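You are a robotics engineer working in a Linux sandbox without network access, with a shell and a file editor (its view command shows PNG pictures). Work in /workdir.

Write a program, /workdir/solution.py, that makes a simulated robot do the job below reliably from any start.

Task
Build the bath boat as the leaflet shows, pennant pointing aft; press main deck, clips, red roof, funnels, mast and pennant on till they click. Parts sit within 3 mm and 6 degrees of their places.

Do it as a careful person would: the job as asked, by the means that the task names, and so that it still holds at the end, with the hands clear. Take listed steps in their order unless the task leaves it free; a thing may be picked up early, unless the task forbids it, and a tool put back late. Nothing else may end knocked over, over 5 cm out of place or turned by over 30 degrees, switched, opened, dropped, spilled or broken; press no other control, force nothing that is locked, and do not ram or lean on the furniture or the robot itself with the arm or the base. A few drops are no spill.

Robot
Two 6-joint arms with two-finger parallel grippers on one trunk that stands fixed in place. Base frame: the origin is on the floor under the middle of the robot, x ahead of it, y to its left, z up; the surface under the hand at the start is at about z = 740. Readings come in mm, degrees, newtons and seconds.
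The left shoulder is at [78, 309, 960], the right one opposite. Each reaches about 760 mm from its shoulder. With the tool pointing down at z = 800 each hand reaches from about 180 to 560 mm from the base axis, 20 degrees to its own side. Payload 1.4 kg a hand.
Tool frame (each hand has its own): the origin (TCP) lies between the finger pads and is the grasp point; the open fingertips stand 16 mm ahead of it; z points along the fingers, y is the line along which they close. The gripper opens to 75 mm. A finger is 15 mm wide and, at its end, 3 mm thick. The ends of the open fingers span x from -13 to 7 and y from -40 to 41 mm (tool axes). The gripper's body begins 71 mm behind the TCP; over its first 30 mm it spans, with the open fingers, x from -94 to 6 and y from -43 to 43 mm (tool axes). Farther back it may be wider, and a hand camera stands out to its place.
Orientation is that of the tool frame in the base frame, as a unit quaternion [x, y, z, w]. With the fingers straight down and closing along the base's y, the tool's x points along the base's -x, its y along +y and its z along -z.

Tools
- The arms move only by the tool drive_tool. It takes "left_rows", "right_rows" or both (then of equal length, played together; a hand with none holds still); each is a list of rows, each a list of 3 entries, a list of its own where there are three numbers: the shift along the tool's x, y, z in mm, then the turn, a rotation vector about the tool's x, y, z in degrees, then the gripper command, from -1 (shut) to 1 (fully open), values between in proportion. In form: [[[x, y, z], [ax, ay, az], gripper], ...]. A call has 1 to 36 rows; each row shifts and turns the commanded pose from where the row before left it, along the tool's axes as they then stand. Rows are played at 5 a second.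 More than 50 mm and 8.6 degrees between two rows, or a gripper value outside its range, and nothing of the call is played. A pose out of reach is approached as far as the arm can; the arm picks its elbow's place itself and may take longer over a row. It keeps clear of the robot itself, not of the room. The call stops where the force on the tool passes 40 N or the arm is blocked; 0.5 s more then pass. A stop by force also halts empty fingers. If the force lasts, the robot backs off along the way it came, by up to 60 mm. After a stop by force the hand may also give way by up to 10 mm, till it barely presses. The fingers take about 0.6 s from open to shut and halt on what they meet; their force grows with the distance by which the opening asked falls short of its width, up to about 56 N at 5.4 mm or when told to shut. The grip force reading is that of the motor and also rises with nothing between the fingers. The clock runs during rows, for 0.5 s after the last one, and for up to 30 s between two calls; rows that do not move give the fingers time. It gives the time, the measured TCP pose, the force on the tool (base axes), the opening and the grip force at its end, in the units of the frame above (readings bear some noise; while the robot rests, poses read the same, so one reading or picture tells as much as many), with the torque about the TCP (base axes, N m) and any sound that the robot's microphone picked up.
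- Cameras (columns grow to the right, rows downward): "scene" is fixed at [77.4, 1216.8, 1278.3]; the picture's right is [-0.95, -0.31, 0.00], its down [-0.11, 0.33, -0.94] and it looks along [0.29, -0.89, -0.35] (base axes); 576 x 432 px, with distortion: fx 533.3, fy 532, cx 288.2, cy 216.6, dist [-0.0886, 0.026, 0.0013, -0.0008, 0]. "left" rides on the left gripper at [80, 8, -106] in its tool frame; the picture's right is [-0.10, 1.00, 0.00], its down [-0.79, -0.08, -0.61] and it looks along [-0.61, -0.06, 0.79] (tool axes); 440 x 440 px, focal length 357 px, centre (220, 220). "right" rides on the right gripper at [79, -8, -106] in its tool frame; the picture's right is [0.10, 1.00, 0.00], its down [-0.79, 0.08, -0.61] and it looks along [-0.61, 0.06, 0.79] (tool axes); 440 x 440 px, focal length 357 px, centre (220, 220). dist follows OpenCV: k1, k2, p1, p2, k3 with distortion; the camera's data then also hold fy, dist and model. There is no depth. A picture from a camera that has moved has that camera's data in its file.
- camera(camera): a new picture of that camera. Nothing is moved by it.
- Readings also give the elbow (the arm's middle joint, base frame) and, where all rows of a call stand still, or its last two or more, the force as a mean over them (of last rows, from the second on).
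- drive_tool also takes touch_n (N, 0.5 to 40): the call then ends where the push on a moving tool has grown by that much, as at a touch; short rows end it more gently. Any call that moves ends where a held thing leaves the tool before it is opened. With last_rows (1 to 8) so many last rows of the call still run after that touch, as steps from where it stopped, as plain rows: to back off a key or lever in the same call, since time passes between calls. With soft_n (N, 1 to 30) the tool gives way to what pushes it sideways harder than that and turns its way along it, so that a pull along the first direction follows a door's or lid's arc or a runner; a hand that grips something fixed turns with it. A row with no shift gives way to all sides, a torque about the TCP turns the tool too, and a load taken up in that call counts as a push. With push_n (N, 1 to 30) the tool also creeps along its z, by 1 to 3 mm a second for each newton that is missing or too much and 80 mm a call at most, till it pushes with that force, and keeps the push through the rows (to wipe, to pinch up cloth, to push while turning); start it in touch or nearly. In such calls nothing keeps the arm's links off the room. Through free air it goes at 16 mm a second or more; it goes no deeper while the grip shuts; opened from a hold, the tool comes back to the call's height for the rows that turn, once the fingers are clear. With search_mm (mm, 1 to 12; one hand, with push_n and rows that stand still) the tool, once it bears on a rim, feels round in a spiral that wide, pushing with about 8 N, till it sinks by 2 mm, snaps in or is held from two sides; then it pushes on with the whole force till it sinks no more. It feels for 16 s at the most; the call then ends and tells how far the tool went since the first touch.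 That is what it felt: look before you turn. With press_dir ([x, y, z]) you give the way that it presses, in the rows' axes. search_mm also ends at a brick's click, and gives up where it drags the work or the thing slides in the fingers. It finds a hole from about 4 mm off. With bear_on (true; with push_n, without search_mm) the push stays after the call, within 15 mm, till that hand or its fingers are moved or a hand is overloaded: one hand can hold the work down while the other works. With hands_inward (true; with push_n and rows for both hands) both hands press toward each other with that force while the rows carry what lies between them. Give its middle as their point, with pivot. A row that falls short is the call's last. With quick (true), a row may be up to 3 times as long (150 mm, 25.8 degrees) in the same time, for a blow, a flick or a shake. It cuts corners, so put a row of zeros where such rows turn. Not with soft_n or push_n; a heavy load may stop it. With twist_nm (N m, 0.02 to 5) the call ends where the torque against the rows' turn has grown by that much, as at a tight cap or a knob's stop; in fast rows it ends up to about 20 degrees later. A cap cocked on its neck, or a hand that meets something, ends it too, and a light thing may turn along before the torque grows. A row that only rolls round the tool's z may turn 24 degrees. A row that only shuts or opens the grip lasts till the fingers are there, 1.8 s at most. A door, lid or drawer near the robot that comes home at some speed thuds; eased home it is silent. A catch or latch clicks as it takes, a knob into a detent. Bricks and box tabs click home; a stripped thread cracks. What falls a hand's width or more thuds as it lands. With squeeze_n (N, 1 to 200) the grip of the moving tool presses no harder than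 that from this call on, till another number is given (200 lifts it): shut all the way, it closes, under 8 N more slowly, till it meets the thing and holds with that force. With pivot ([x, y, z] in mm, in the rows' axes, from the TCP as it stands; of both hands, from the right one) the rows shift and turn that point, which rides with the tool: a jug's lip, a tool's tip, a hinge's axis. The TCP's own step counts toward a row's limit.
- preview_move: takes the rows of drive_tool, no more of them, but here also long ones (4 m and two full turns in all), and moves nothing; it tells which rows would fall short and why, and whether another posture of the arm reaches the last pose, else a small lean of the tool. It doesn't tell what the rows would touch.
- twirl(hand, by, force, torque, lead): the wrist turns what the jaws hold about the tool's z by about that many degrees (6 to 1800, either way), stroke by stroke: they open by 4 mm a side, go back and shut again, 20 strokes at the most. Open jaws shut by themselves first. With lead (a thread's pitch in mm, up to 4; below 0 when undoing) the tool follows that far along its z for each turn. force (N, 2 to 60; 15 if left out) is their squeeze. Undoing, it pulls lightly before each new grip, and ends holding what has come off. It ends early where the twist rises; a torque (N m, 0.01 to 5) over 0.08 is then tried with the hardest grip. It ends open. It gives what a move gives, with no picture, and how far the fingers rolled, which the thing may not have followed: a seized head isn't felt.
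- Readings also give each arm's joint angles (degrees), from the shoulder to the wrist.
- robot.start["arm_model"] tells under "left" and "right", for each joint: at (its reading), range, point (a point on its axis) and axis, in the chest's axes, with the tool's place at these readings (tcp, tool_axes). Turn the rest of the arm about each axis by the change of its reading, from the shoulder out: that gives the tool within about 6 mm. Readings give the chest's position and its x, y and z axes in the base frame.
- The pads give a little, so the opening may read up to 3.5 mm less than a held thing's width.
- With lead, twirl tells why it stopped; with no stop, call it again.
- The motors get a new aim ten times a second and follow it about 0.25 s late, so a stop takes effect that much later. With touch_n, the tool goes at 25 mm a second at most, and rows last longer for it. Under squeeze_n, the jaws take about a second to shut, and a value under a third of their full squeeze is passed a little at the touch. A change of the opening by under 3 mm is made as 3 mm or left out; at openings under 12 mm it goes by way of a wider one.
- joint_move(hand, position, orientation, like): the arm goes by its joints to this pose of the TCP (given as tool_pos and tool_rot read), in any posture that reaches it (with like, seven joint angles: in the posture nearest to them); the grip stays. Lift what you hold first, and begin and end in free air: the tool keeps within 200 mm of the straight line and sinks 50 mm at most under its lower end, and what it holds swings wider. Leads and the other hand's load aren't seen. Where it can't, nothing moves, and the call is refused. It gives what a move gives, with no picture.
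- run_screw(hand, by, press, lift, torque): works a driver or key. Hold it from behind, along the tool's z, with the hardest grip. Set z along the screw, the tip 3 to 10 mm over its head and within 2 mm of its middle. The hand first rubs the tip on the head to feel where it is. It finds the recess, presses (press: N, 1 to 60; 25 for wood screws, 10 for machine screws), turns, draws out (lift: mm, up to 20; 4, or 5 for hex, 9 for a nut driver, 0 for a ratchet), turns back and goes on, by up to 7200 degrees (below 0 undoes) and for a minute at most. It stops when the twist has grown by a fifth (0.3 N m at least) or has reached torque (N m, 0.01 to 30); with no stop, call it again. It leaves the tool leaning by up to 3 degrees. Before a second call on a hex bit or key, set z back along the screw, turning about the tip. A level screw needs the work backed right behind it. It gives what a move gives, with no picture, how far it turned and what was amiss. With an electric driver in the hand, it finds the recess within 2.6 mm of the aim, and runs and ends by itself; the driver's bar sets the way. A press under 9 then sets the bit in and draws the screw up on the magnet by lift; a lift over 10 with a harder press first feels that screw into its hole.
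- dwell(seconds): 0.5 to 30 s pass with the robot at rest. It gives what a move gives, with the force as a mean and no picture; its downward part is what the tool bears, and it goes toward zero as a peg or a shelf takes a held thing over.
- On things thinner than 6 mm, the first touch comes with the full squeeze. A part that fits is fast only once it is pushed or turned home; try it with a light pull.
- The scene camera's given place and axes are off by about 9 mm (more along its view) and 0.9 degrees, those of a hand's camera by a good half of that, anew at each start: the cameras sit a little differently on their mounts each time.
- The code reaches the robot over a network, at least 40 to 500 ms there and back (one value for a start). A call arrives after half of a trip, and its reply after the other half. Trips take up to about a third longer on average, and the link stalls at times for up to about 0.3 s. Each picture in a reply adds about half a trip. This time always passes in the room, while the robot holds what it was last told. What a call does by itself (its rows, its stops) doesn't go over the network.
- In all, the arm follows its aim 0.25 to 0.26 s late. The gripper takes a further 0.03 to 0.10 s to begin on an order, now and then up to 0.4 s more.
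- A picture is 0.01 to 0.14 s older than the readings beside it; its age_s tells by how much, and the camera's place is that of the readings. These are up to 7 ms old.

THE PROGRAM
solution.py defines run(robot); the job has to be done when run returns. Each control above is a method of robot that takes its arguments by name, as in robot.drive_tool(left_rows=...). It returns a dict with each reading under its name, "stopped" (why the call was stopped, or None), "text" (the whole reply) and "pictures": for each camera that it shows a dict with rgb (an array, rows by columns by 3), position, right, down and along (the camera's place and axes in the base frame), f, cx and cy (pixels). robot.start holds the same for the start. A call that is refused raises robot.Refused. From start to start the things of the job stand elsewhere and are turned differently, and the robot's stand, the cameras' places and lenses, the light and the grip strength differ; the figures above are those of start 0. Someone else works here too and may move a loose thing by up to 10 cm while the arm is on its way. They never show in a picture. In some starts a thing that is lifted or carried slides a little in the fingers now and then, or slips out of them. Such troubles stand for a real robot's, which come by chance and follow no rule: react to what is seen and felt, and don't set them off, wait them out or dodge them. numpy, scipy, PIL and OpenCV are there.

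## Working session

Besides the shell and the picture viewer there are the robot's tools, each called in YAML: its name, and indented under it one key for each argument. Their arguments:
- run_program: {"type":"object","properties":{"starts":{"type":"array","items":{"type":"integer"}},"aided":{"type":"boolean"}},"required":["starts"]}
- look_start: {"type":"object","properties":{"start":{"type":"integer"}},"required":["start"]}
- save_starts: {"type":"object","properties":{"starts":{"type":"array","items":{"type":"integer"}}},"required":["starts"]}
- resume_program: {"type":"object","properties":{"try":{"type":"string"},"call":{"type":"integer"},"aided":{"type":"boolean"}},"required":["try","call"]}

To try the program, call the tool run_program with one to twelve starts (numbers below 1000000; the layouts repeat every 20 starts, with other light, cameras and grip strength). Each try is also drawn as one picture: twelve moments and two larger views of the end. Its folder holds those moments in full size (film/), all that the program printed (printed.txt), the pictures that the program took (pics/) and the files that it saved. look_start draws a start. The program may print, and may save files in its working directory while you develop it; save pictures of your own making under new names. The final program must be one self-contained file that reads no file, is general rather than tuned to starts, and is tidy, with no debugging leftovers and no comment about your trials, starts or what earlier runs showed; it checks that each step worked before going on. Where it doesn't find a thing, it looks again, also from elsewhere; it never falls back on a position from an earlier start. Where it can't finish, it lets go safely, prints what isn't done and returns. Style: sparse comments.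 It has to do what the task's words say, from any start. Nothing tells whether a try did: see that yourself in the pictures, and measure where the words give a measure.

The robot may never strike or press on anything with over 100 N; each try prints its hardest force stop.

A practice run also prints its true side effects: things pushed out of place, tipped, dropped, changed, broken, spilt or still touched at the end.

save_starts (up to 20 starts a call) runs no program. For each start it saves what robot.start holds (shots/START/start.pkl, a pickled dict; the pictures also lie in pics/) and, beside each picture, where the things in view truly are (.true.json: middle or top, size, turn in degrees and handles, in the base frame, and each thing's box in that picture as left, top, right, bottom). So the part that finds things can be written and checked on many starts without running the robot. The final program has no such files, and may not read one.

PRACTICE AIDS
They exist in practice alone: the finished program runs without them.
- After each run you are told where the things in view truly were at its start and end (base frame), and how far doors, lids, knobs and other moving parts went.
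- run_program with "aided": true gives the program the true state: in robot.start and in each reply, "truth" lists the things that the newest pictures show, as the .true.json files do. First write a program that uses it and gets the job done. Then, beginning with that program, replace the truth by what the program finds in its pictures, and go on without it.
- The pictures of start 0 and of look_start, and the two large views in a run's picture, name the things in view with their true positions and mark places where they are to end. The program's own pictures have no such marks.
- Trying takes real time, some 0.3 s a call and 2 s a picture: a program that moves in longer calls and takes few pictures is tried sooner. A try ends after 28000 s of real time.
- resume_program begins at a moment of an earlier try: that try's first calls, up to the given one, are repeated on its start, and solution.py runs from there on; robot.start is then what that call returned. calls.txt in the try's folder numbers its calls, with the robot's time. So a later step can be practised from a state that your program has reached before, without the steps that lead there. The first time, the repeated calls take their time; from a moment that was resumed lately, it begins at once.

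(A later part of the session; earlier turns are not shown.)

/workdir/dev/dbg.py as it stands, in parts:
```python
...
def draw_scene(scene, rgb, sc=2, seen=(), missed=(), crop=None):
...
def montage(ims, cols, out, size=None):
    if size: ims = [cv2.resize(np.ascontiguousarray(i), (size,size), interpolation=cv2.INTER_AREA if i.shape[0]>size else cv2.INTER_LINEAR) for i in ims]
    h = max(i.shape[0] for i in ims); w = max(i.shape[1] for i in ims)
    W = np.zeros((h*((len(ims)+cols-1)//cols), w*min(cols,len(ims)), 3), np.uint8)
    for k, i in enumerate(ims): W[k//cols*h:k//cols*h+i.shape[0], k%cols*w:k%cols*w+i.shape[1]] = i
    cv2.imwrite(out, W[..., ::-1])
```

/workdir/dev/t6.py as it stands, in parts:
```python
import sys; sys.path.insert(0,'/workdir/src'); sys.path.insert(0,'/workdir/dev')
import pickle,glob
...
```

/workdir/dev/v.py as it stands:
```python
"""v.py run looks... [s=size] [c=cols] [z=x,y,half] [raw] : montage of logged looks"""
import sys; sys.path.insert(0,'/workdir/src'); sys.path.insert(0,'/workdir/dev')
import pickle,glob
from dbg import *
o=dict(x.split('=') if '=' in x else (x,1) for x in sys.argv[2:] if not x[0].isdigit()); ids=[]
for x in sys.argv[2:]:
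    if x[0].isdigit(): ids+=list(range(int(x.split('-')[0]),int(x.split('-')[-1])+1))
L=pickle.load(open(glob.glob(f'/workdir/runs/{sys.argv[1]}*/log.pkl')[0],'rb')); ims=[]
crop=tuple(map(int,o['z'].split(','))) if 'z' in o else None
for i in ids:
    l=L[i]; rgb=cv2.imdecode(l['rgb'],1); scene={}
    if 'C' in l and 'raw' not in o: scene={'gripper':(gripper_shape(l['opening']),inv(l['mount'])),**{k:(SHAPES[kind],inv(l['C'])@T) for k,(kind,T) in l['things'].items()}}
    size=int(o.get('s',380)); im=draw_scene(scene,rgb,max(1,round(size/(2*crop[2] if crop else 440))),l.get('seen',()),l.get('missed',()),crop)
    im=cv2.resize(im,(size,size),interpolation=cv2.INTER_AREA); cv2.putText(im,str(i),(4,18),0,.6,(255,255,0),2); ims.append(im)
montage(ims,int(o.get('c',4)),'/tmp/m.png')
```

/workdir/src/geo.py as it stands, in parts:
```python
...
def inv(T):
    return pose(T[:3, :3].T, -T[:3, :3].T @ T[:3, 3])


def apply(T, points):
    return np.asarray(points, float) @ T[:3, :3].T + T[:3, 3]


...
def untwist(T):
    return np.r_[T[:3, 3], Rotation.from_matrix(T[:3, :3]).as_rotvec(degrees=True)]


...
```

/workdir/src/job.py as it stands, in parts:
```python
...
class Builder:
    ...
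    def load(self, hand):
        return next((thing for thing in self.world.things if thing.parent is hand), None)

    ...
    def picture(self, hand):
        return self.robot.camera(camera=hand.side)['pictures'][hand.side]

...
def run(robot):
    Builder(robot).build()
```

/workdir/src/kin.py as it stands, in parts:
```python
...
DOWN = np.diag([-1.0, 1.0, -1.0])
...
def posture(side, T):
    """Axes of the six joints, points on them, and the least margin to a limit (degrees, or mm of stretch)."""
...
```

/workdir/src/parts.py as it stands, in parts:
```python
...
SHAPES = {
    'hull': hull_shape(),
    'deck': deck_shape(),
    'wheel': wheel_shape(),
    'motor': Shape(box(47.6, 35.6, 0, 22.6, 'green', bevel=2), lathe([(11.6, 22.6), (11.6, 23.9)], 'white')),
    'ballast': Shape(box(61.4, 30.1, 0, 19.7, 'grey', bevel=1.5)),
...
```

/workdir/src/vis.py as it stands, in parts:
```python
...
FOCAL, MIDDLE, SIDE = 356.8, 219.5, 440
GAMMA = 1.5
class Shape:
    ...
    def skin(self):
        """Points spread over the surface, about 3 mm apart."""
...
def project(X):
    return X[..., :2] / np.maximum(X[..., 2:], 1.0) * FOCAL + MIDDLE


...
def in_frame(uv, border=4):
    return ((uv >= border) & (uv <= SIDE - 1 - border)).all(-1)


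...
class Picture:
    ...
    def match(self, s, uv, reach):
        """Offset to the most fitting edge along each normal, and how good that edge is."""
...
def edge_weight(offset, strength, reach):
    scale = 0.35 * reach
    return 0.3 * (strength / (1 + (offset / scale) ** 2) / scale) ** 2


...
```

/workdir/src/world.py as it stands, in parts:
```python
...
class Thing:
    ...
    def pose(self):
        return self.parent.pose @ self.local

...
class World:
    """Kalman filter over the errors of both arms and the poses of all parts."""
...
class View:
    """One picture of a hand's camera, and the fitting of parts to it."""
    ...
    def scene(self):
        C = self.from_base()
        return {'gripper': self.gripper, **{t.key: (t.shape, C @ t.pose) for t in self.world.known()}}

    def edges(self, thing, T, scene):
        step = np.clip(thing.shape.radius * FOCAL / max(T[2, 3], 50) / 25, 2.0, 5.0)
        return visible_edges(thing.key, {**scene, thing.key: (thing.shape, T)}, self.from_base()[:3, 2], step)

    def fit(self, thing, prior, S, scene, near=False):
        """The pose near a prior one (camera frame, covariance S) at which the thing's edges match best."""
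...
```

View /tmp/m.png

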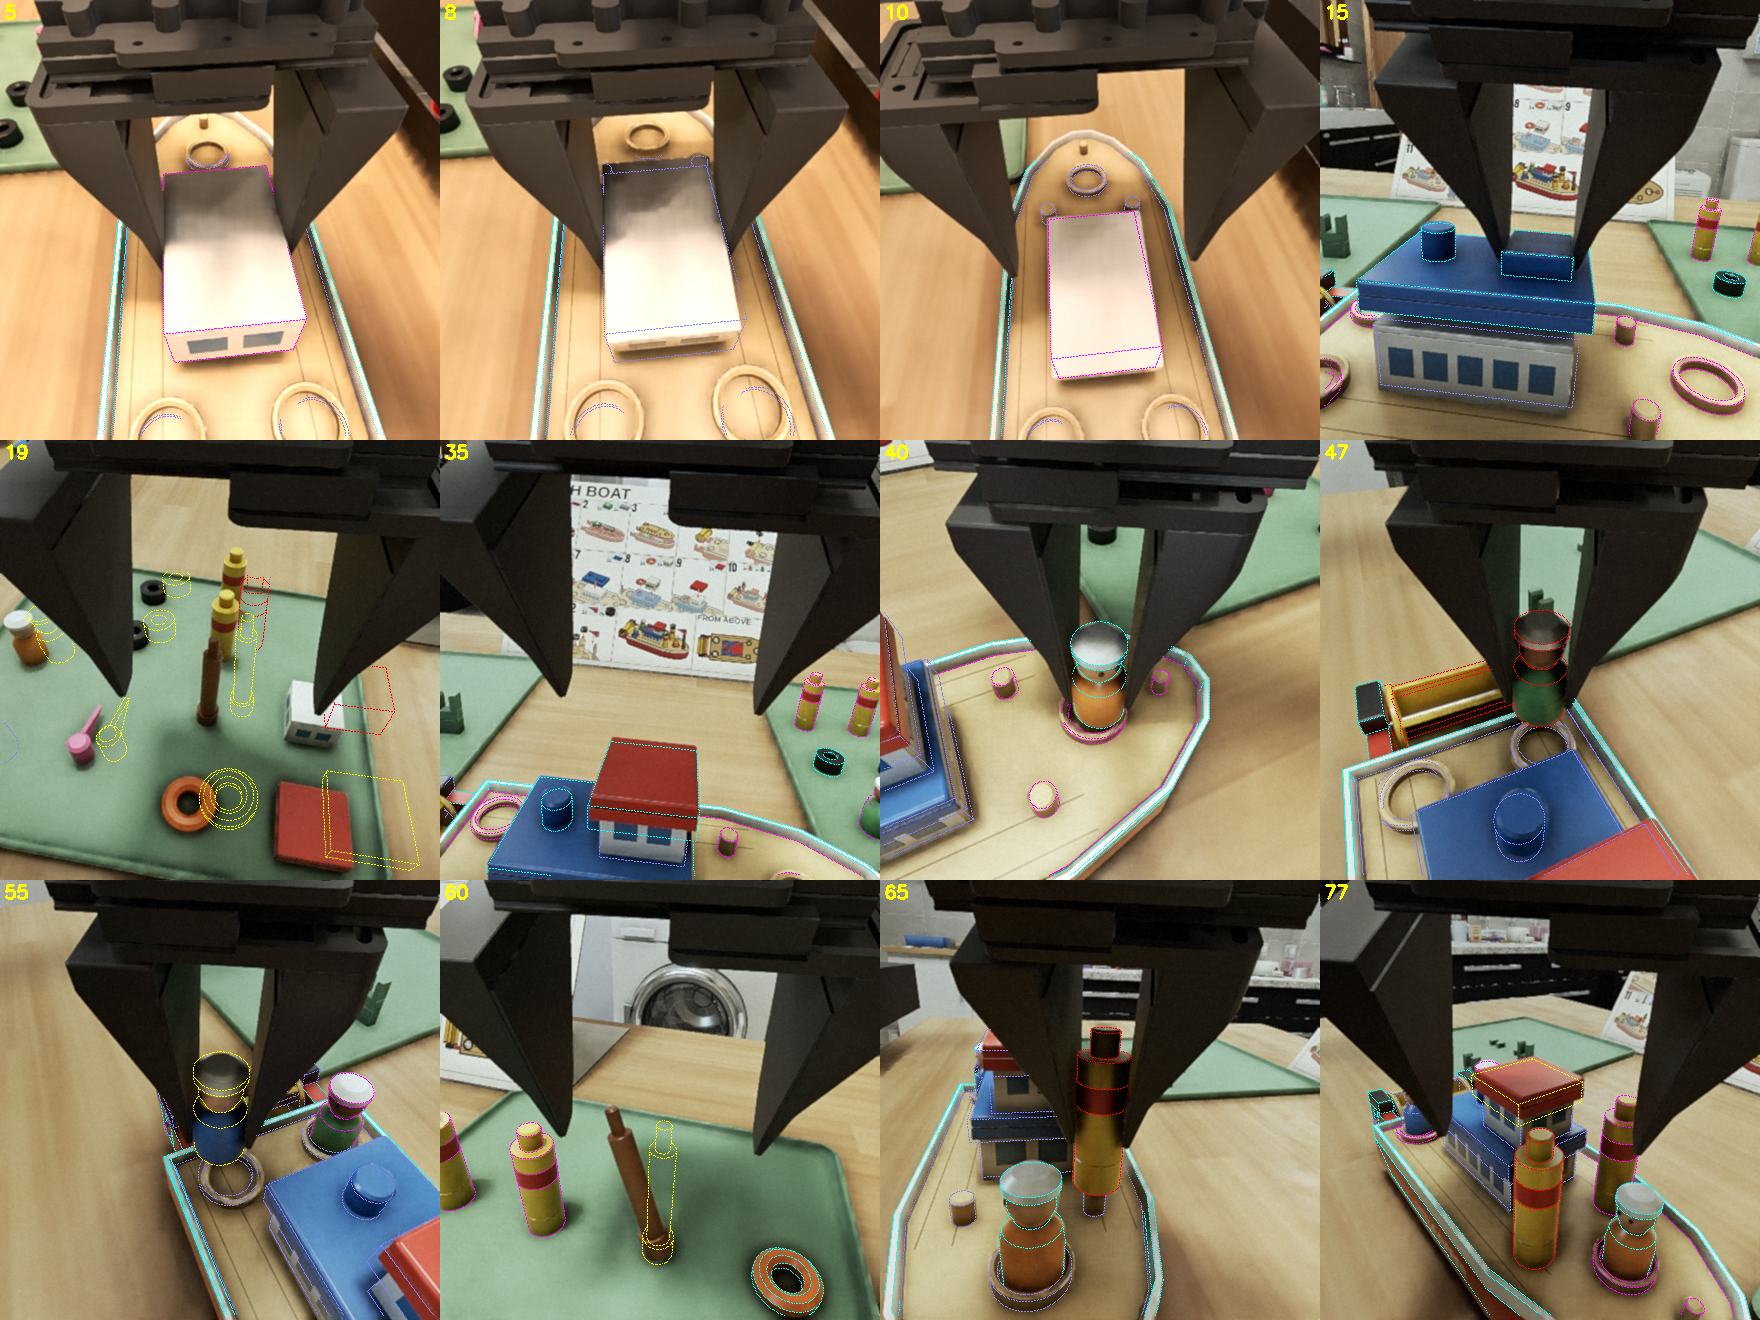

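```bash
cd /workdir; grep -E '^ (25[6-9]|26[0-8]|326|328|463|465) ' runs/013_start0/printed.txt | cut -c1-150; sed -n '326,328p;463,464p' runs/013_start0/calls.txt; ls runs/013_start0/pics | head -5; python3 - <<'EOF'
import json,glob,pickle,numpy as np
np.set_printoptions(precision=2,suppress=True)
L=pickle.load(open('/workdir/runs/013_start0/log.pkl','rb'))
fs=sorted(glob.glob('/workdir/runs/013_start0/pics/*.json')); print(len(fs),len(L)); print(open(fs[19]).read()[:900])
for f in glob.glob('/workdir/shots/0/pics/*scene.true.json'):
    d=json.load(open(f)); 
    for t in (d if isinstance(d,list) else d.get('things',d)):
        print(t)
EOF
```

```text
 256  r d[-0.5  0.9 32.4] e[-0.5  0.9 -2.6] F[ 0  0 -2] o0.0    
 257  r d[   3.4 -296.5  102.7] e[-0.3 -4.6  0.5] F[ 2  0 -1] o75.1    
 258  l d[213.2 304.7 -31.7] e[-2.   0.3 -1.6] F[-7 -3  0] o74.8    
 259 LOOK#0 l cabin:96 MISS[]   0.1s
 260  l d[ -1.8   1.1 -18.4] e[-2.1 -0.2  0.8] F[ 0  0  1] o62.9    
 261  l d[  1.9  -0.5 -25.7] e[-0.2 -0.7  0. ] F[-2  0  2] o62.9    
 262 LOOK#1 l cabin:86 MISS[]   0.1s
 263  l d[ 0.2  0.1  0.1] e F[-1 -1  2] o47.6    
 264  l d[-0.7 -1.  28.1] e[-0.7 -1.  -1.9] F[ 1  0 -3] o47.6    
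 265 LOOK#2 l cabin:95 MISS[] slip[ 0.  -0.1  0.2  0.3  0.1 -0.2]  0.1s
 266  l d[-169.4 -422.    38.8] e[ 1.9  0.8 -2.6] F[-2  3  0] o47.6  rel [-1.   1.7 31.4  0.1  0.3  0.3]  
 267 LOOK#3 l cabin:81 hull:79 MISS[] slip[-0.1 -0.   0.1  0.  -0.   0. ] rel [-1.5  1.4 28.8 -0.   0.4  0.2] 0.2s
 268  l d[-0.9 -1.3 -6.8] e[ 0.7 -0.   2. ] F[ 2 -1  0] o47.6  rel [-0.   0.6 22.1  0.1  0.  -0.2]  
 326  r d[ 246.7 -335.7  -30.6] e[-5.8  8.9 41.6] F[-1  0 -1] o75.1    
 328  r d[ 3.3 -0.1 10.4] e[-69.4 -67.7  44.9] F[ 6  0 -1] o75.1    
 463  r d[ 268.7 -368.4  -11.8] e[-3.9  1.   1.1] F[ 0  0  1] o75.1    
 465  r d[  9.3  57.5 -12.9] e[ 3.3  0.  -1.1] F[-4  0  0] o75.1    
326 348.1 s drive_tool
327 348.2 s camera
328 349.4 s drive_tool
463 497.4 s drive_tool
464 497.5 s camera
291_left.json
291_left.png
295_left.json
295_left.png
298_left.json
79 78
{"position": [199.7, -12.0, 917.5], "right": [-0.0962, 0.9882, -0.1196], "down": [0.2681, 0.1414, 0.953], "along": [0.9585, 0.0597, -0.2786], "f": 356.8, "cx": 220.0, "cy": 220.0, "age_s": 0.028}
{'name': 'boat hull', 'centre': [522.0, 53.0, 762.0], 'size': [283.0, 110.0, 44.0], 'yaw': -91.0, 'tilt': 0, 'foot_top_z': [740.0, 784.0], 'box': [224, 207, 294, 260]}
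{'name': 'ballast weight', 'centre': [423.0, 450.0, 755.0], 'size': [62.0, 30.0, 20.0], 'yaw': -90.0, 'tilt': 0, 'foot_top_z': [745.0, 765.0], 'box': [224, 310, 253, 338]}
{'name': 'clockwork motor', 'centre': [423.0, 365.0, 757.0], 'size': [48.0, 36.0, 24.0], 'yaw': -90.0, 'tilt': 0, 'foot_top_z': [745.0, 768.0], 'box': [244, 290, 269, 312]}
{'name': 'paddle wheel', 'centre': [450.0, 272.0, 775.0], 'size': [44.0, 44.0, 94.0], 'yaw': -90.0, 'tilt': 90, 'foot_top_z': [748.0, 802.0], 'box': [242, 258, 282, 283]}
{'name': 'saloon cabin', 'centre': [500.0, 450.0, 760.0], 'size': [76.0, 48.0, 31.0], 'yaw': -90.0, 'tilt': 0, 'foot_top_z': [745.0, 776.0], 'box': [178, 295, 222, 334]}
{'name': 'sun deck', 'centre': [645.0, -170.0, 757.0], 'size': [83.0, 55.0, 25.0], 'yaw': -90.0, 'tilt': 0, 'foot_top_z': [745.0, 770.0], 'box': [239, 196, 267, 212]}
{'name': 'wheelhouse', 'centre': [645.0, -265.0, 758.0], 'size': [35.0, 35.0, 27.0], 'yaw': -90.0, 'tilt': 0, 'foot_top_z': [745.0, 772.0], 'box': [257, 187, 271, 199]}
{'name': 'life ring', 'centre': [570.0, -340.0, 749.0], 'size': [32.0, 32.0, 9.0], 'yaw': -90.0, 'tilt': 0, 'foot_top_z': [745.0, 754.0]}
{'name': 'funnel crown', 'centre': [495.0, -150.0, 752.0], 'size': [25.0, 25.0, 14.0], 'yaw': -90.0, 'tilt': 0, 'foot_top_z': [745.0, 759.0], 'box': [295, 208, 304, 216]}
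{'name': 'funnel crown', 'centre': [495.0, -210.0, 752.0], 'size': [25.0, 25.0, 14.0], 'yaw': -90.0, 'tilt': 0, 'foot_top_z': [745.0, 759.0], 'box': [301, 202, 308, 209]}
{'name': 'blue sailor', 'centre': [423.0, -330.0, 767.0], 'size': [22.0, 22.0, 44.0], 'yaw': -90.0, 'tilt': 0, 'foot_top_z': [745.0, 789.0], 'box': [335, 184, 343, 199]}
{'name': 'green sailor', 'centre': [423.0, -160.0, 767.0], 'size': [22.0, 22.0, 44.0], 'yaw': -90.0, 'tilt': 0, 'foot_top_z': [745.0, 789.0], 'box': [321, 201, 329, 217]}
{'name': 'orange sailor', 'centre': [423.0, -245.0, 767.0], 'size': [22.0, 22.0, 44.0], 'yaw': -90.0, 'tilt': 0, 'foot_top_z': [745.0, 789.0], 'box': [329, 192, 336, 208]}
{'name': 'boat deck', 'centre': [627.0, 363.0, 755.0], 'size': [233.0, 102.0, 21.0], 'yaw': -90.0, 'tilt': 0, 'foot_top_z': [745.0, 766.0], 'box': [111, 262, 200, 322]}
{'name': 'axle clip', 'centre': [530.0, 385.0, 756.0], 'size': [26.0, 12.0, 18.0], 'yaw': -90.0, 'tilt': 0, 'foot_top_z': [747.0, 765.0], 'box': [197, 290, 208, 296]}
{'name': 'axle clip', 'centre': [530.0, 325.0, 756.0], 'size': [26.0, 12.0, 18.0], 'yaw': -90.0, 'tilt': 0, 'foot_top_z': [747.0, 765.0], 'box': [210, 277, 220, 287]}
```

View /workdir/runs/013_start0/film.png

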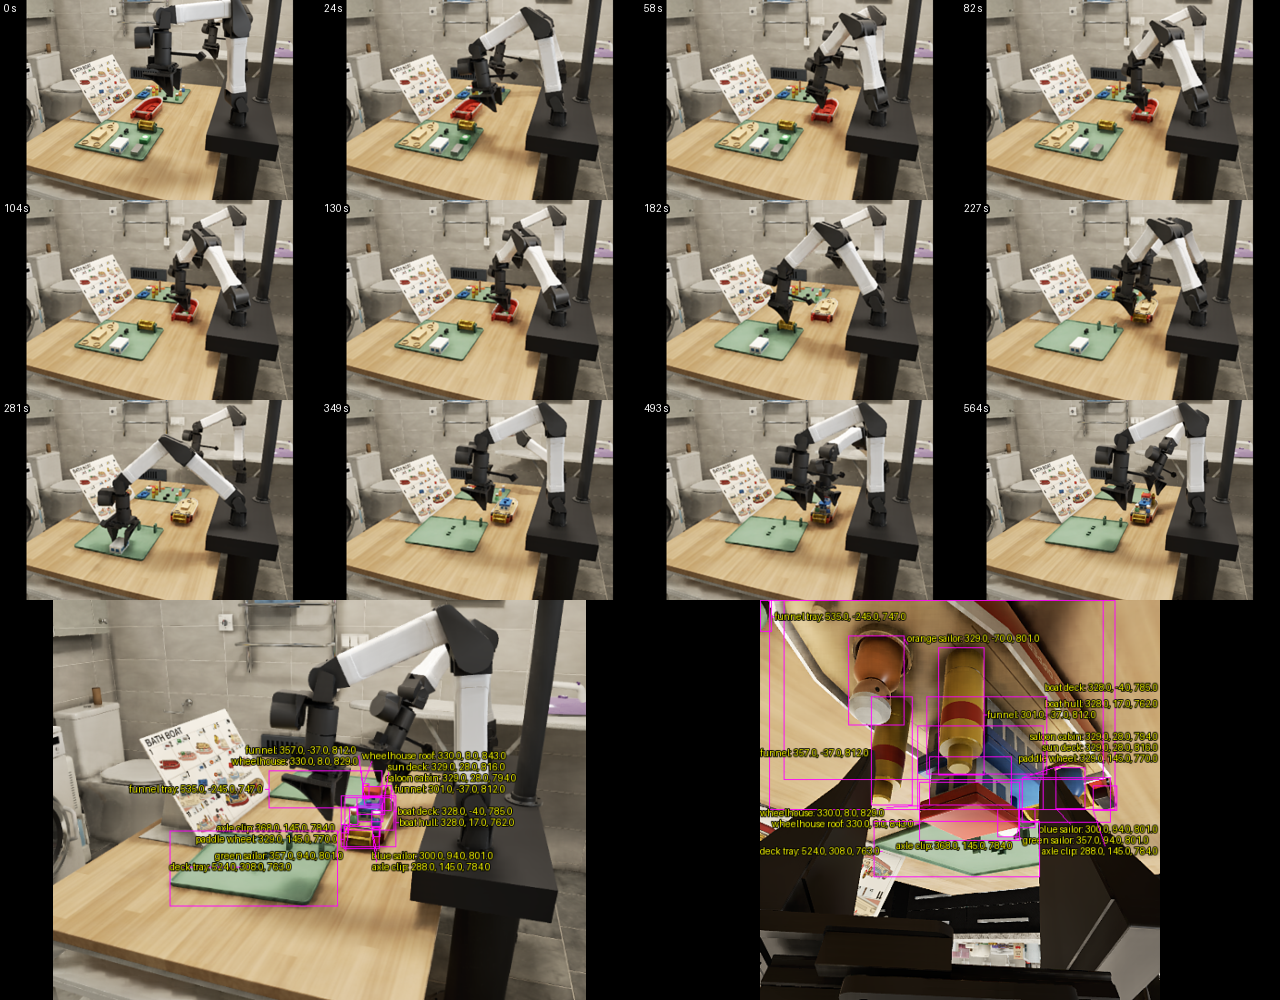

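```bash
cd /workdir; python3 - <<'EOF'
import sys; sys.path.insert(0,'src')
import json,glob,pickle,numpy as np
from plan import *
np.set_printoptions(precision=1,suppress=True)
L=pickle.load(open('/workdir/runs/013_start0/log.pkl','rb'))
fs=sorted(glob.glob('/workdir/runs/013_start0/pics/*.json')); print([f[-14:] for f in fs[16:24]])
for i in (18,19,20,21):
    l=L[i]; T=l['read']; print(i,l['call'],T[:3,3],Rotation.from_matrix(T[:3,:3]@DOWN).as_euler('zyx',degrees=True),'cam',(T@l['mount'])[:3,3],posture('right',T)[2],json.load(open(fs[i]))['position'],json.load(open(fs[i]))['age_s'])
EOF
sed -n '322,334p' runs/013_start0/calls.txt; grep -E '^ (32[4-9]|33[0-2]) ' runs/013_start0/printed.txt | cut -c1-400
```

```text
['354_right.json', '359_right.json', '361_right.json', '365_right.json', '367_right.json', '370_right.json', '373_right.json', '377_right.json']
18 325 [326.1  -4.5 878.2] [  1.4 -36.4  -2.7] cam [199.9 -11.9 919.2] 39.008492908678164 [200.3, -11.6, 872.8] 0.039
19 327 [ 565.7 -330.5  849.7] [94.   3.3  2.5] cam [ 584.7 -412.   952.9] -0.5424243493158087 [199.7, -12.0, 917.5] 0.028
20 329 [ 569.  -330.6  859.8] [94.1  1.9  2.4] cam [ 585.4 -411.9  963.6] -0.16148901671017768 [585.8, -413.4, 950.5] 0.021
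21 332 [ 640.2 -262.4  767.3] [ -0.2 -28.4  -2.8] cam [ 520.7 -266.7  825.3] 27.78566880068297 [586.9, -413.4, 962.5] 0.031
322 340.2 s drive_tool
323 341.4 s drive_tool
324 342.4 s drive_tool
325 342.4 s camera
326 348.1 s drive_tool
327 348.2 s camera
328 349.4 s drive_tool
329 349.4 s camera
330 353.0 s drive_tool
331 354.2 s drive_tool
332 354.3 s camera
333 355.3 s drive_tool
334 356.9 s drive_tool
 324  r d[ 0.6 -0.7  0.3] e F[ 0 -1 -1] o75.1    
 325 LOOK#18 r hull:90 deck:68 sun:71 funne:85 funne:89 crown:86 clip:57 green:92 MISS[]   0.2s
 326  r d[ 246.7 -335.7  -30.6] e[-5.8  8.9 41.6] F[-1  0 -1] o75.1    
 327 LOOK#19 r  MISS['wheelhouse 10', 'pennant 18', 'roof 11', 'mast 15', 'crown 19', 'orange sailor 12', 'funnel 16', 'life ring 9', 'crown 20']   0.3s
 328  r d[ 3.3 -0.1 10.4] e[-69.4 -67.7  44.9] F[ 6  0 -1] o75.1    
 329 LOOK#20 r roof:66 wheel:58 life:74 orang:65 mast:53 funne:75 funne:54 penna:74 crown:91 blue:84 crown:91 MISS[]   0.2s
 330  r d[ 69.1  69.2 -62.1] e[-2.4  1.5  4.3] F[-6 -2  0] o49.9    
 331  r d[  3.2   0.  -27.4] e[ 0.8  1.5  2. ] F[ 2  0  2] o49.9    
 332 LOOK#21 r roof:73 MISS['mast 15']   0.2s
```

```bash
cd /workdir; export OMP_NUM_THREADS=1 OPENBLAS_NUM_THREADS=1; python3 - <<'EOF'
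import sys; sys.path.insert(0,'src')
import json,glob,pickle,numpy as np
from plan import *
np.set_printoptions(precision=1,suppress=True)
L=pickle.load(open('/workdir/runs/013_start0/log.pkl','rb'))
fs=sorted(glob.glob('/workdir/runs/013_start0/pics/*.json'))
for i in (17,18,19,20,21,22,59,60,61):
    l=L[i]; T=l['read']; j=json.load(open(fs[i+1])); C=pose(Rotation.from_matrix(np.c_[j['right'],j['down'],j['along']]).as_matrix(),j['position'])
    print(i,'json vs read',untwist(inv(T@l['mount'])@C),'est-read',untwist(inv(T)@l['C']@inv(l['mount'])),j['age_s'])
EOF
python3 dev/v.py 013 19 20 21 62 s=440 c=4
```

```text
17 json vs read [-0.1 -2.   0.4 -0.2 -0.   0.4] est-read [ 2.5 10.  -5.1 -3.   0.5  2. ] 0.039
18 json vs read [ 0.1 -1.6  0.3 -0.2 -0.1  0.4] est-read [ 2.   9.5 -5.3 -2.9  0.5  2.1] 0.028
19 json vs read [-1.  -2.7  0.8 -0.2  0.3  0.6] est-read [ 0.3 -2.2 -0.5  2.3 -1.8  0.9] 0.021
20 json vs read [-1.2 -2.  -0.3 -0.2  0.1  0.5] est-read [ 0.3 -0.6 -2.1  2.7 -2.   0.9] 0.031
21 json vs read [-0.  -1.8  0.4 -0.2 -0.   0.5] est-read [-3.8 -1.  -3.5 -2.2 -2.1  1.2] 0.027
22 json vs read [ 0.5 -0.9  0.4 -0.3 -0.1  0.3] est-read [-3.5  0.4 -3.6 -2.3 -2.   1.1] 0.016
59 json vs read [-0.8 -1.7  0.1 -0.2  0.   0.5] est-read [-5.3  7.2  0.3 -2.2 -2.2  1.1] 0.028
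60 json vs read [-0.2 -1.1  0.3 -0.1 -0.1  0.5] est-read [-6.4 -0.4 -2.6 -2.  -2.7  1. ] 0.04
61 json vs read [-1.  -1.5 -0.2 -0.1  0.   0.4] est-read [-1.8 -3.9 -4.2  1.6 -2.6 -0. ] 0.039
```

View /tmp/m.png

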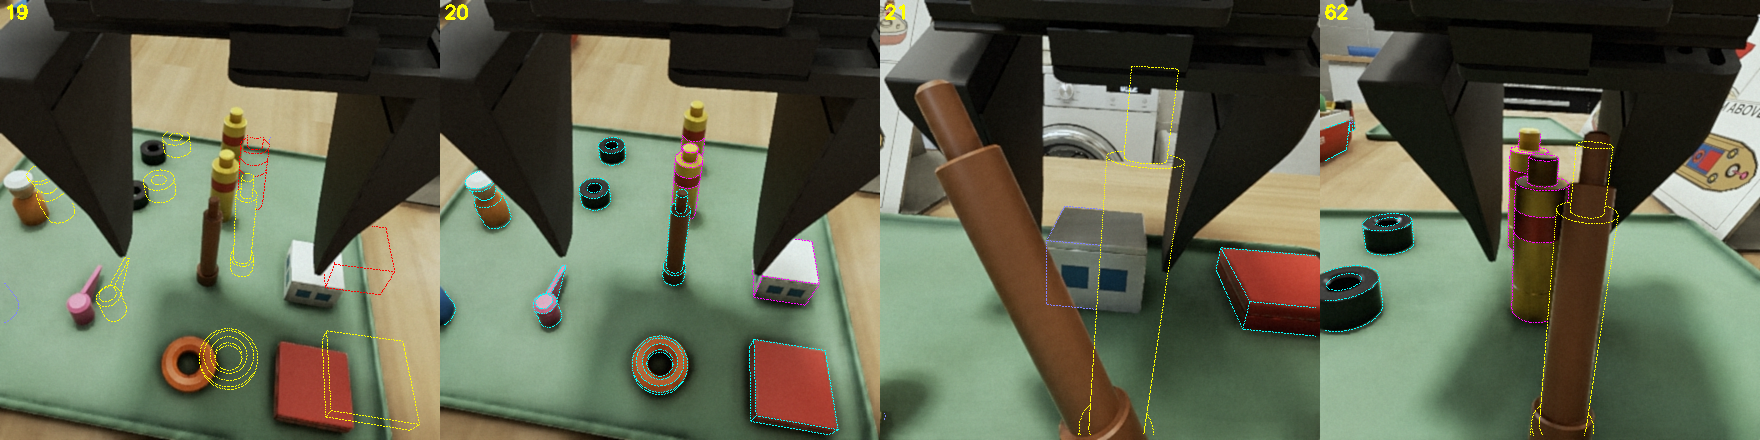

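```bash
cd /workdir; export OMP_NUM_THREADS=1 OPENBLAS_NUM_THREADS=1; cat > dev/refine.py <<'EOF'
"""refine.py kind run... : fits the numeric literals of one shape in src/parts.py to logged looks (prints suggestions)"""
import sys; sys.path.insert(0,'/workdir/src'); sys.path.insert(0,'/workdir/dev')
import pickle,glob,ast,re
from dbg import *
import parts
kind=sys.argv[1]; runs=[a for a in sys.argv[2:] if '=' not in a]; opt=dict(a.split('=') for a in sys.argv[2:] if '=' in a)
src=open('/workdir/src/parts.py').read(); tree=ast.parse(src)
D=next(n for n in tree.body if isinstance(n,ast.Assign) and getattr(n.targets[0],'id','')=='SHAPES').value
expr=next(v for k,v in zip(D.keys,D.values) if k.value==kind)
fn=next((n for n in tree.body if isinstance(n,ast.FunctionDef) and isinstance(expr,ast.Call) and getattr(expr.func,'id','')==n.name),None)
node=fn or expr
lits=[n for n in ast.walk(node) if isinstance(n,ast.Constant) and type(n.value) in (int,float) and n.value!=0]
lits.sort(key=lambda n:(n.lineno,n.col_offset))
def build():
    ns=dict(vars(parts))
    if fn: exec(compile(ast.fix_missing_locations(ast.Module([fn],[])),'x','exec'),ns)
    return eval(compile(ast.Expression(expr),'x','eval'),ns)
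S0=build(); groups={}
for n in lits:
    v=n.value; n.value=v+0.01
    try:
        S=build(); ok=S.V.shape==S0.V.shape and (np.abs(S.V-S0.V).max()<0.025 and np.abs(S.V-S0.V).max()>0.002 or np.abs(S.bevel-S0.bevel).max()>0)
    except Exception: ok=False
    n.value=v
    if ok: groups.setdefault(v,[]).append(n)
G=list(groups.values()); x0=np.array(list(groups),float); x=x0.copy()
def shape_at(x):
    for g,v in zip(G,x):
        for n in g: n.value=float(v)
    return build()
looks=[]
for r in runs:
    for i,l in enumerate(pickle.load(open(glob.glob(f'/workdir/runs/{r}*/log.pkl')[0],'rb'))):
        if 'C' not in l: continue
        for k,(kd,T) in l['things'].items():
            if kd==kind or (kind.endswith('sailor') and kd.endswith('sailor') and 0):
                X=apply(inv(l['C'])@T,S0.skin[::20]); vis=in_frame(project(X))&(X[:,2]>30)
                if vis.mean()>(0.25 if S0.radius>100 else 0.8) and X[vis,2].mean()<float(opt.get('far',260)): looks.append((r,i,l,k))
rng=np.random.default_rng(0); looks=[looks[i] for i in sorted(rng.permutation(len(looks))[:int(opt.get('n',45))])]
views=[]
for r,i,l,k in looks:
    W=World(); h=W.hands[l['side']]; h.read=h.pose=l['C']@inv(l['mount']); h.mount=l['mount']; h.opening=l['opening']; h.warmth=np.full(30000,l['warmth'])
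    v=View(W,h,cv2.imdecode(l['rgb'],1)); v.picture.like=v.picture.like.astype(np.float16); scene={'gripper':v.gripper,**{q:(SHAPES[kd],inv(l['C'])@T) for q,(kd,T) in l['things'].items()}}
    views.append([v,scene,k,scene[k][1],scene[k][1],(r,i)])
prior=np.diag(np.array([1.5,1.5,1.5,.7,.7,.7])**2); sig=float(opt.get('sig',1.0))
for it in range(int(opt.get('it',4))):
    S=shape_at(x); dS=[shape_at(x+0.02*e) for e in np.eye(len(x))]
    Hs=np.eye(len(x))/sig**2; gs=(x0-x)/sig**2; scores=[]; th=Thing(kind,'',0); th.shape=S
    for V in views:
        v,scene,k,T0,_,_=V; th.key=k; f=v.fit(th,T0,prior,scene); V[4]=T=f.T; V.append(f.score) if len(V)==6 else V.__setitem__(6,f.score); V[:]=V[:6]; scores.append(f.score)
        if f.score<0.33: continue
        s=v.edges(th,T,scene); X=apply(T,s['P']); reach=(5,4,3,2,2,2)[it]
        off,st=v.picture.match(s,project(X),reach); w=edge_weight(off,st,reach); w*=min(1,150/len(w))
        Gm=np.c_[s['n'],-(s['n']*X[:,:2]).sum(1)/X[:,2]]*FOCAL/X[:,2:]@T[:3,:3]; t=s['t'][:,None]; e=s['e']
        bev=(s['P']-s['sharp'])/np.maximum(S.bevel[e],1e-6)[:,None]
        Js=np.array([(Gm*(((q.V-S.V)[S.a[e]]*(1-t)+(q.V-S.V)[S.b[e]]*t)+bev*(q.bevel-S.bevel)[e][:,None])).sum(1)/0.02 for q in dS]).T
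        Jp=np.c_[Gm,np.radians(np.cross(s['P'],Gm)),s['n'],s['outline']]
        A=Jp.T@(Jp*w[:,None])+np.diag(np.r_[1/np.diag(prior),40,40,12]); B=Js.T@(Jp*w[:,None]); gp=Jp.T@(w*off)+np.r_[untwist(inv(T)@T0)/np.diag(prior),0,0,0]
        Hs+=Js.T@(Js*w[:,None])-B@np.linalg.solve(A,B.T); gs+=Js.T@(w*off)-B@np.linalg.solve(A,gp)
    x=x+np.linalg.solve(Hs,gs); print('scores',len(scores),np.percentile(scores,[10,50,90]).round(2))
sd=np.sqrt(np.diag(np.linalg.inv(Hs)))
print(kind,'  '.join('%g>%.1f%s'%(a,b,'?' if d>.4 else '') for a,b,d in zip(x0,x,sd)))
order=np.argsort([-np.ptp(np.clip(project(apply(V[4],S.V)),0,440),axis=0).prod() for V in views]); ims=[]
for j in order[np.linspace(0,len(order)*.7,int(opt.get('show',6))).astype(int)]:
    v,scene,k,T0,T,(r,i)=views[j]; uv=439-np.clip(project(apply(T,S.V)),0,439); c=((uv.min(0)+uv.max(0))/2).astype(int); half=int(min(np.ptp(uv,axis=0).max()/2+8,220)); sc=max(1,round(300/half))
    im=draw_scene({**scene,k:(S,T)},(v.picture.image**(1/GAMMA)*255).astype(np.uint8),sc,[k],crop=(c[0],c[1],half)); im=cv2.resize(im,(600,600),interpolation=cv2.INTER_AREA); cv2.putText(im,f'{r} {i} {scores[j]:.2f}',(4,18),0,.6,(255,255,0),2); ims.append(im)
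montage(ims,3,'/tmp/m.png')
if 'write' in opt:
    lines=src.split('\n'); edits=[(n,v) for g,v,d in zip(G,x,sd) if d<=.4 for n in g]
    for n,v in sorted(edits,key=lambda e:(-e[0].lineno,-e[0].col_offset)):
        l=lines[n.lineno-1]; lines[n.lineno-1]=l[:n.col_offset]+'%g'%round(v,1)+l[n.end_col_offset:]
    open('/workdir/src/parts.py','w').write('\n'.join(lines))
EOF
time python3 dev/refine.py hull 009 011 012 013 n=70
```

```text
scores 70 [0.44 0.66 0.88]
scores 70 [0.45 0.66 0.86]
scores 70 [0.46 0.67 0.86]
scores 70 [0.45 0.67 0.87]
hull 99.8>99.9  55>55.0  53.8>53.9  98.8>99.1  44.1>44.0  128.8>129.1  25.1>25.1  140.8>141.1  8>8.0  5.9>6.0  33.8>34.0  44>44.0  2.4>2.3  33>32.9  2.8>3.0  32.5>33.3  8.2>7.7  5>4.7  53.7>53.8  55.4>55.2  43.3>43.2  32.7>33.0  71.2>71.3?  37.3>37.6  12>11.7  5.8>5.2  40>40.0  141.5>141.8  132.6>132.8  41.5>41.7  122.6>123.1  25>25.0  10>9.9  16.3>16.4
real	0m27.403s
user	0m26.703s
sys	0m0.665s
```

View /tmp/m.png

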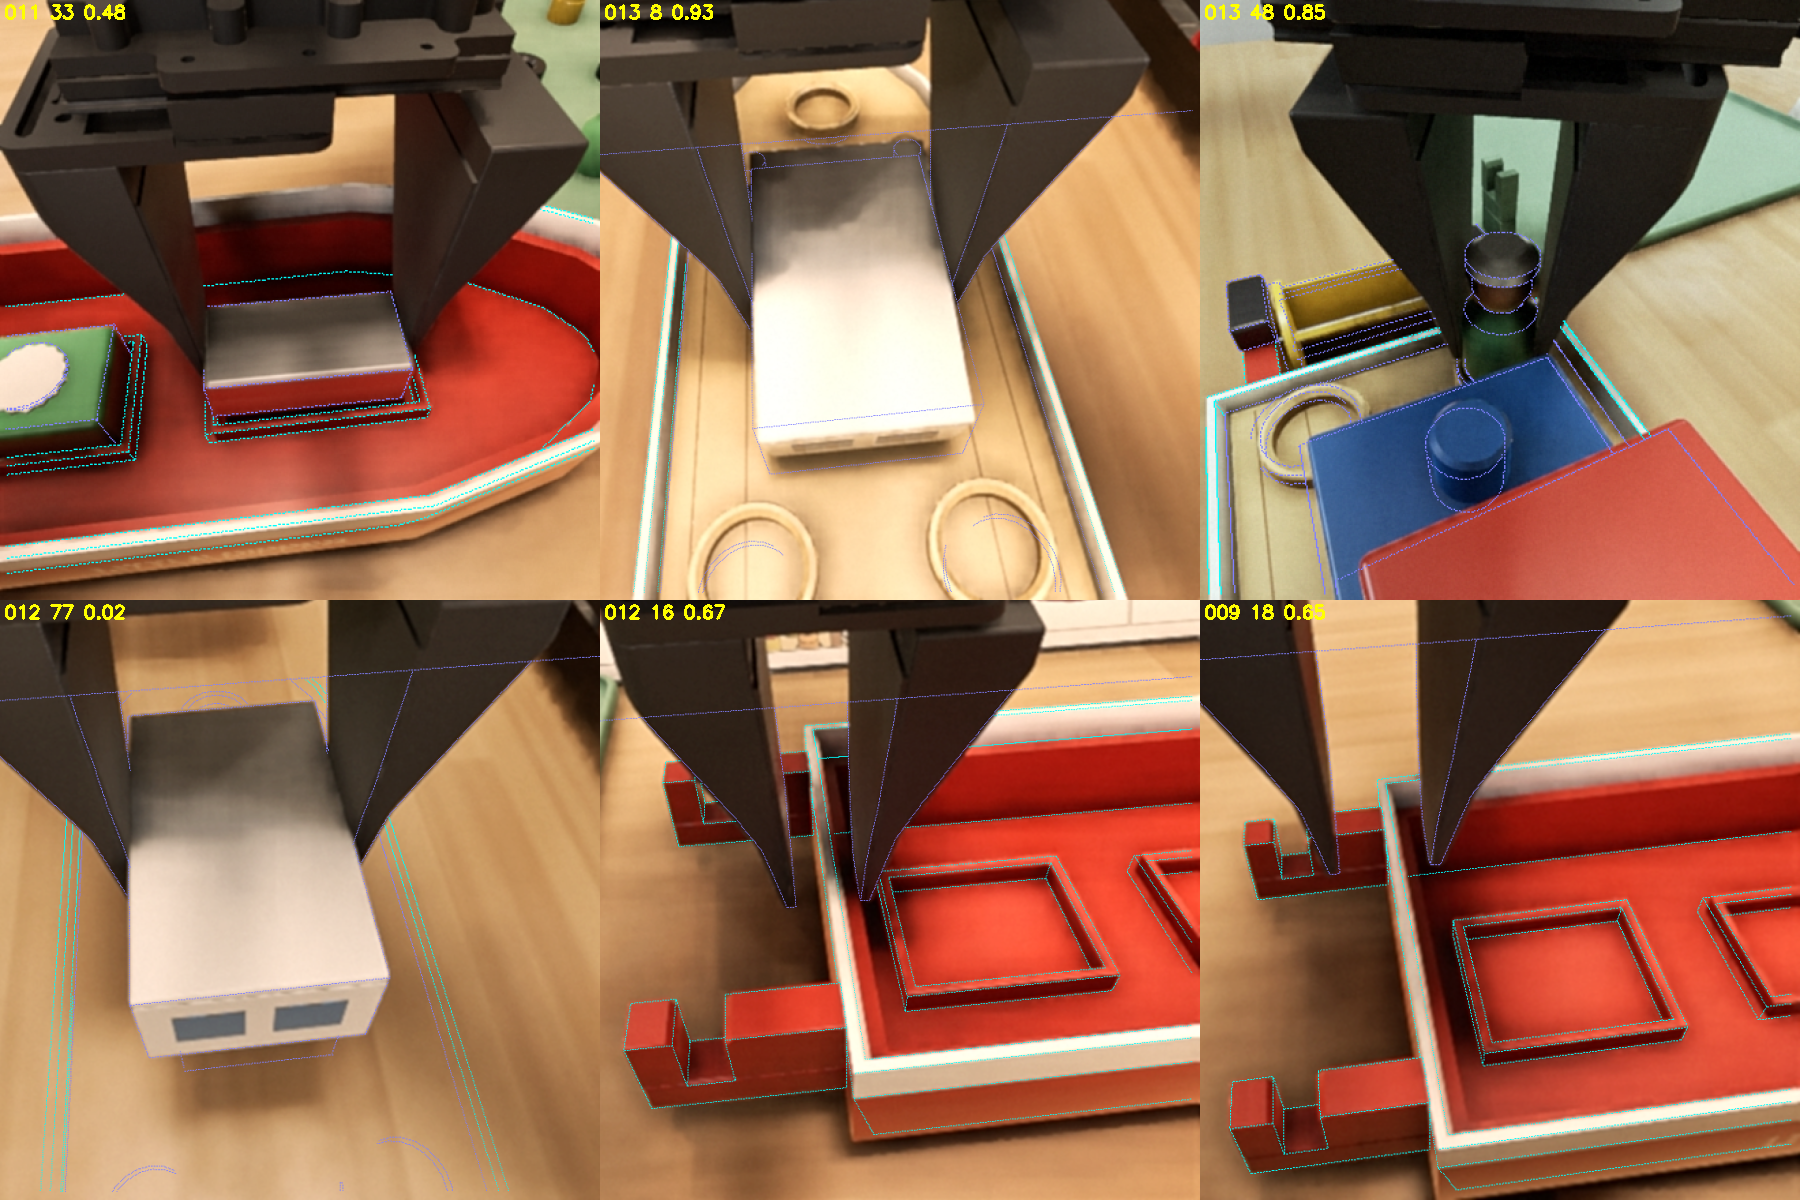

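```bash
cd /workdir; ls; wc -l src/*.py dev/*.py; ls runs
```

```text
dev
pics
runs
shots
solution.py
src
start0
   94 src/geo.py
  234 src/job.py
   27 src/kin.py
  143 src/parts.py
  125 src/plan.py
  247 src/vis.py
  322 src/world.py
   14 dev/crop.py
   23 dev/dbg.py
   87 dev/hook.py
   18 dev/lm.py
   23 dev/mk.py
   16 dev/mont.py
   11 dev/p.py
    8 dev/r1.py
   72 dev/refine.py
   26 dev/t1.py
   31 dev/t2.py
   22 dev/t5.py
   18 dev/t6.py
   15 dev/v.py
 1576 total
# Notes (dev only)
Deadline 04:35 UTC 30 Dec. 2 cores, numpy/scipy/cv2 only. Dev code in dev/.
002_start1
003_start0
004_start1
005_start3
006_start0
007_start0
007_start10
007_start2
007_start4
007_start9
008_start0
009_start0
010_start0
011_start0
012_start0
013_start0
```

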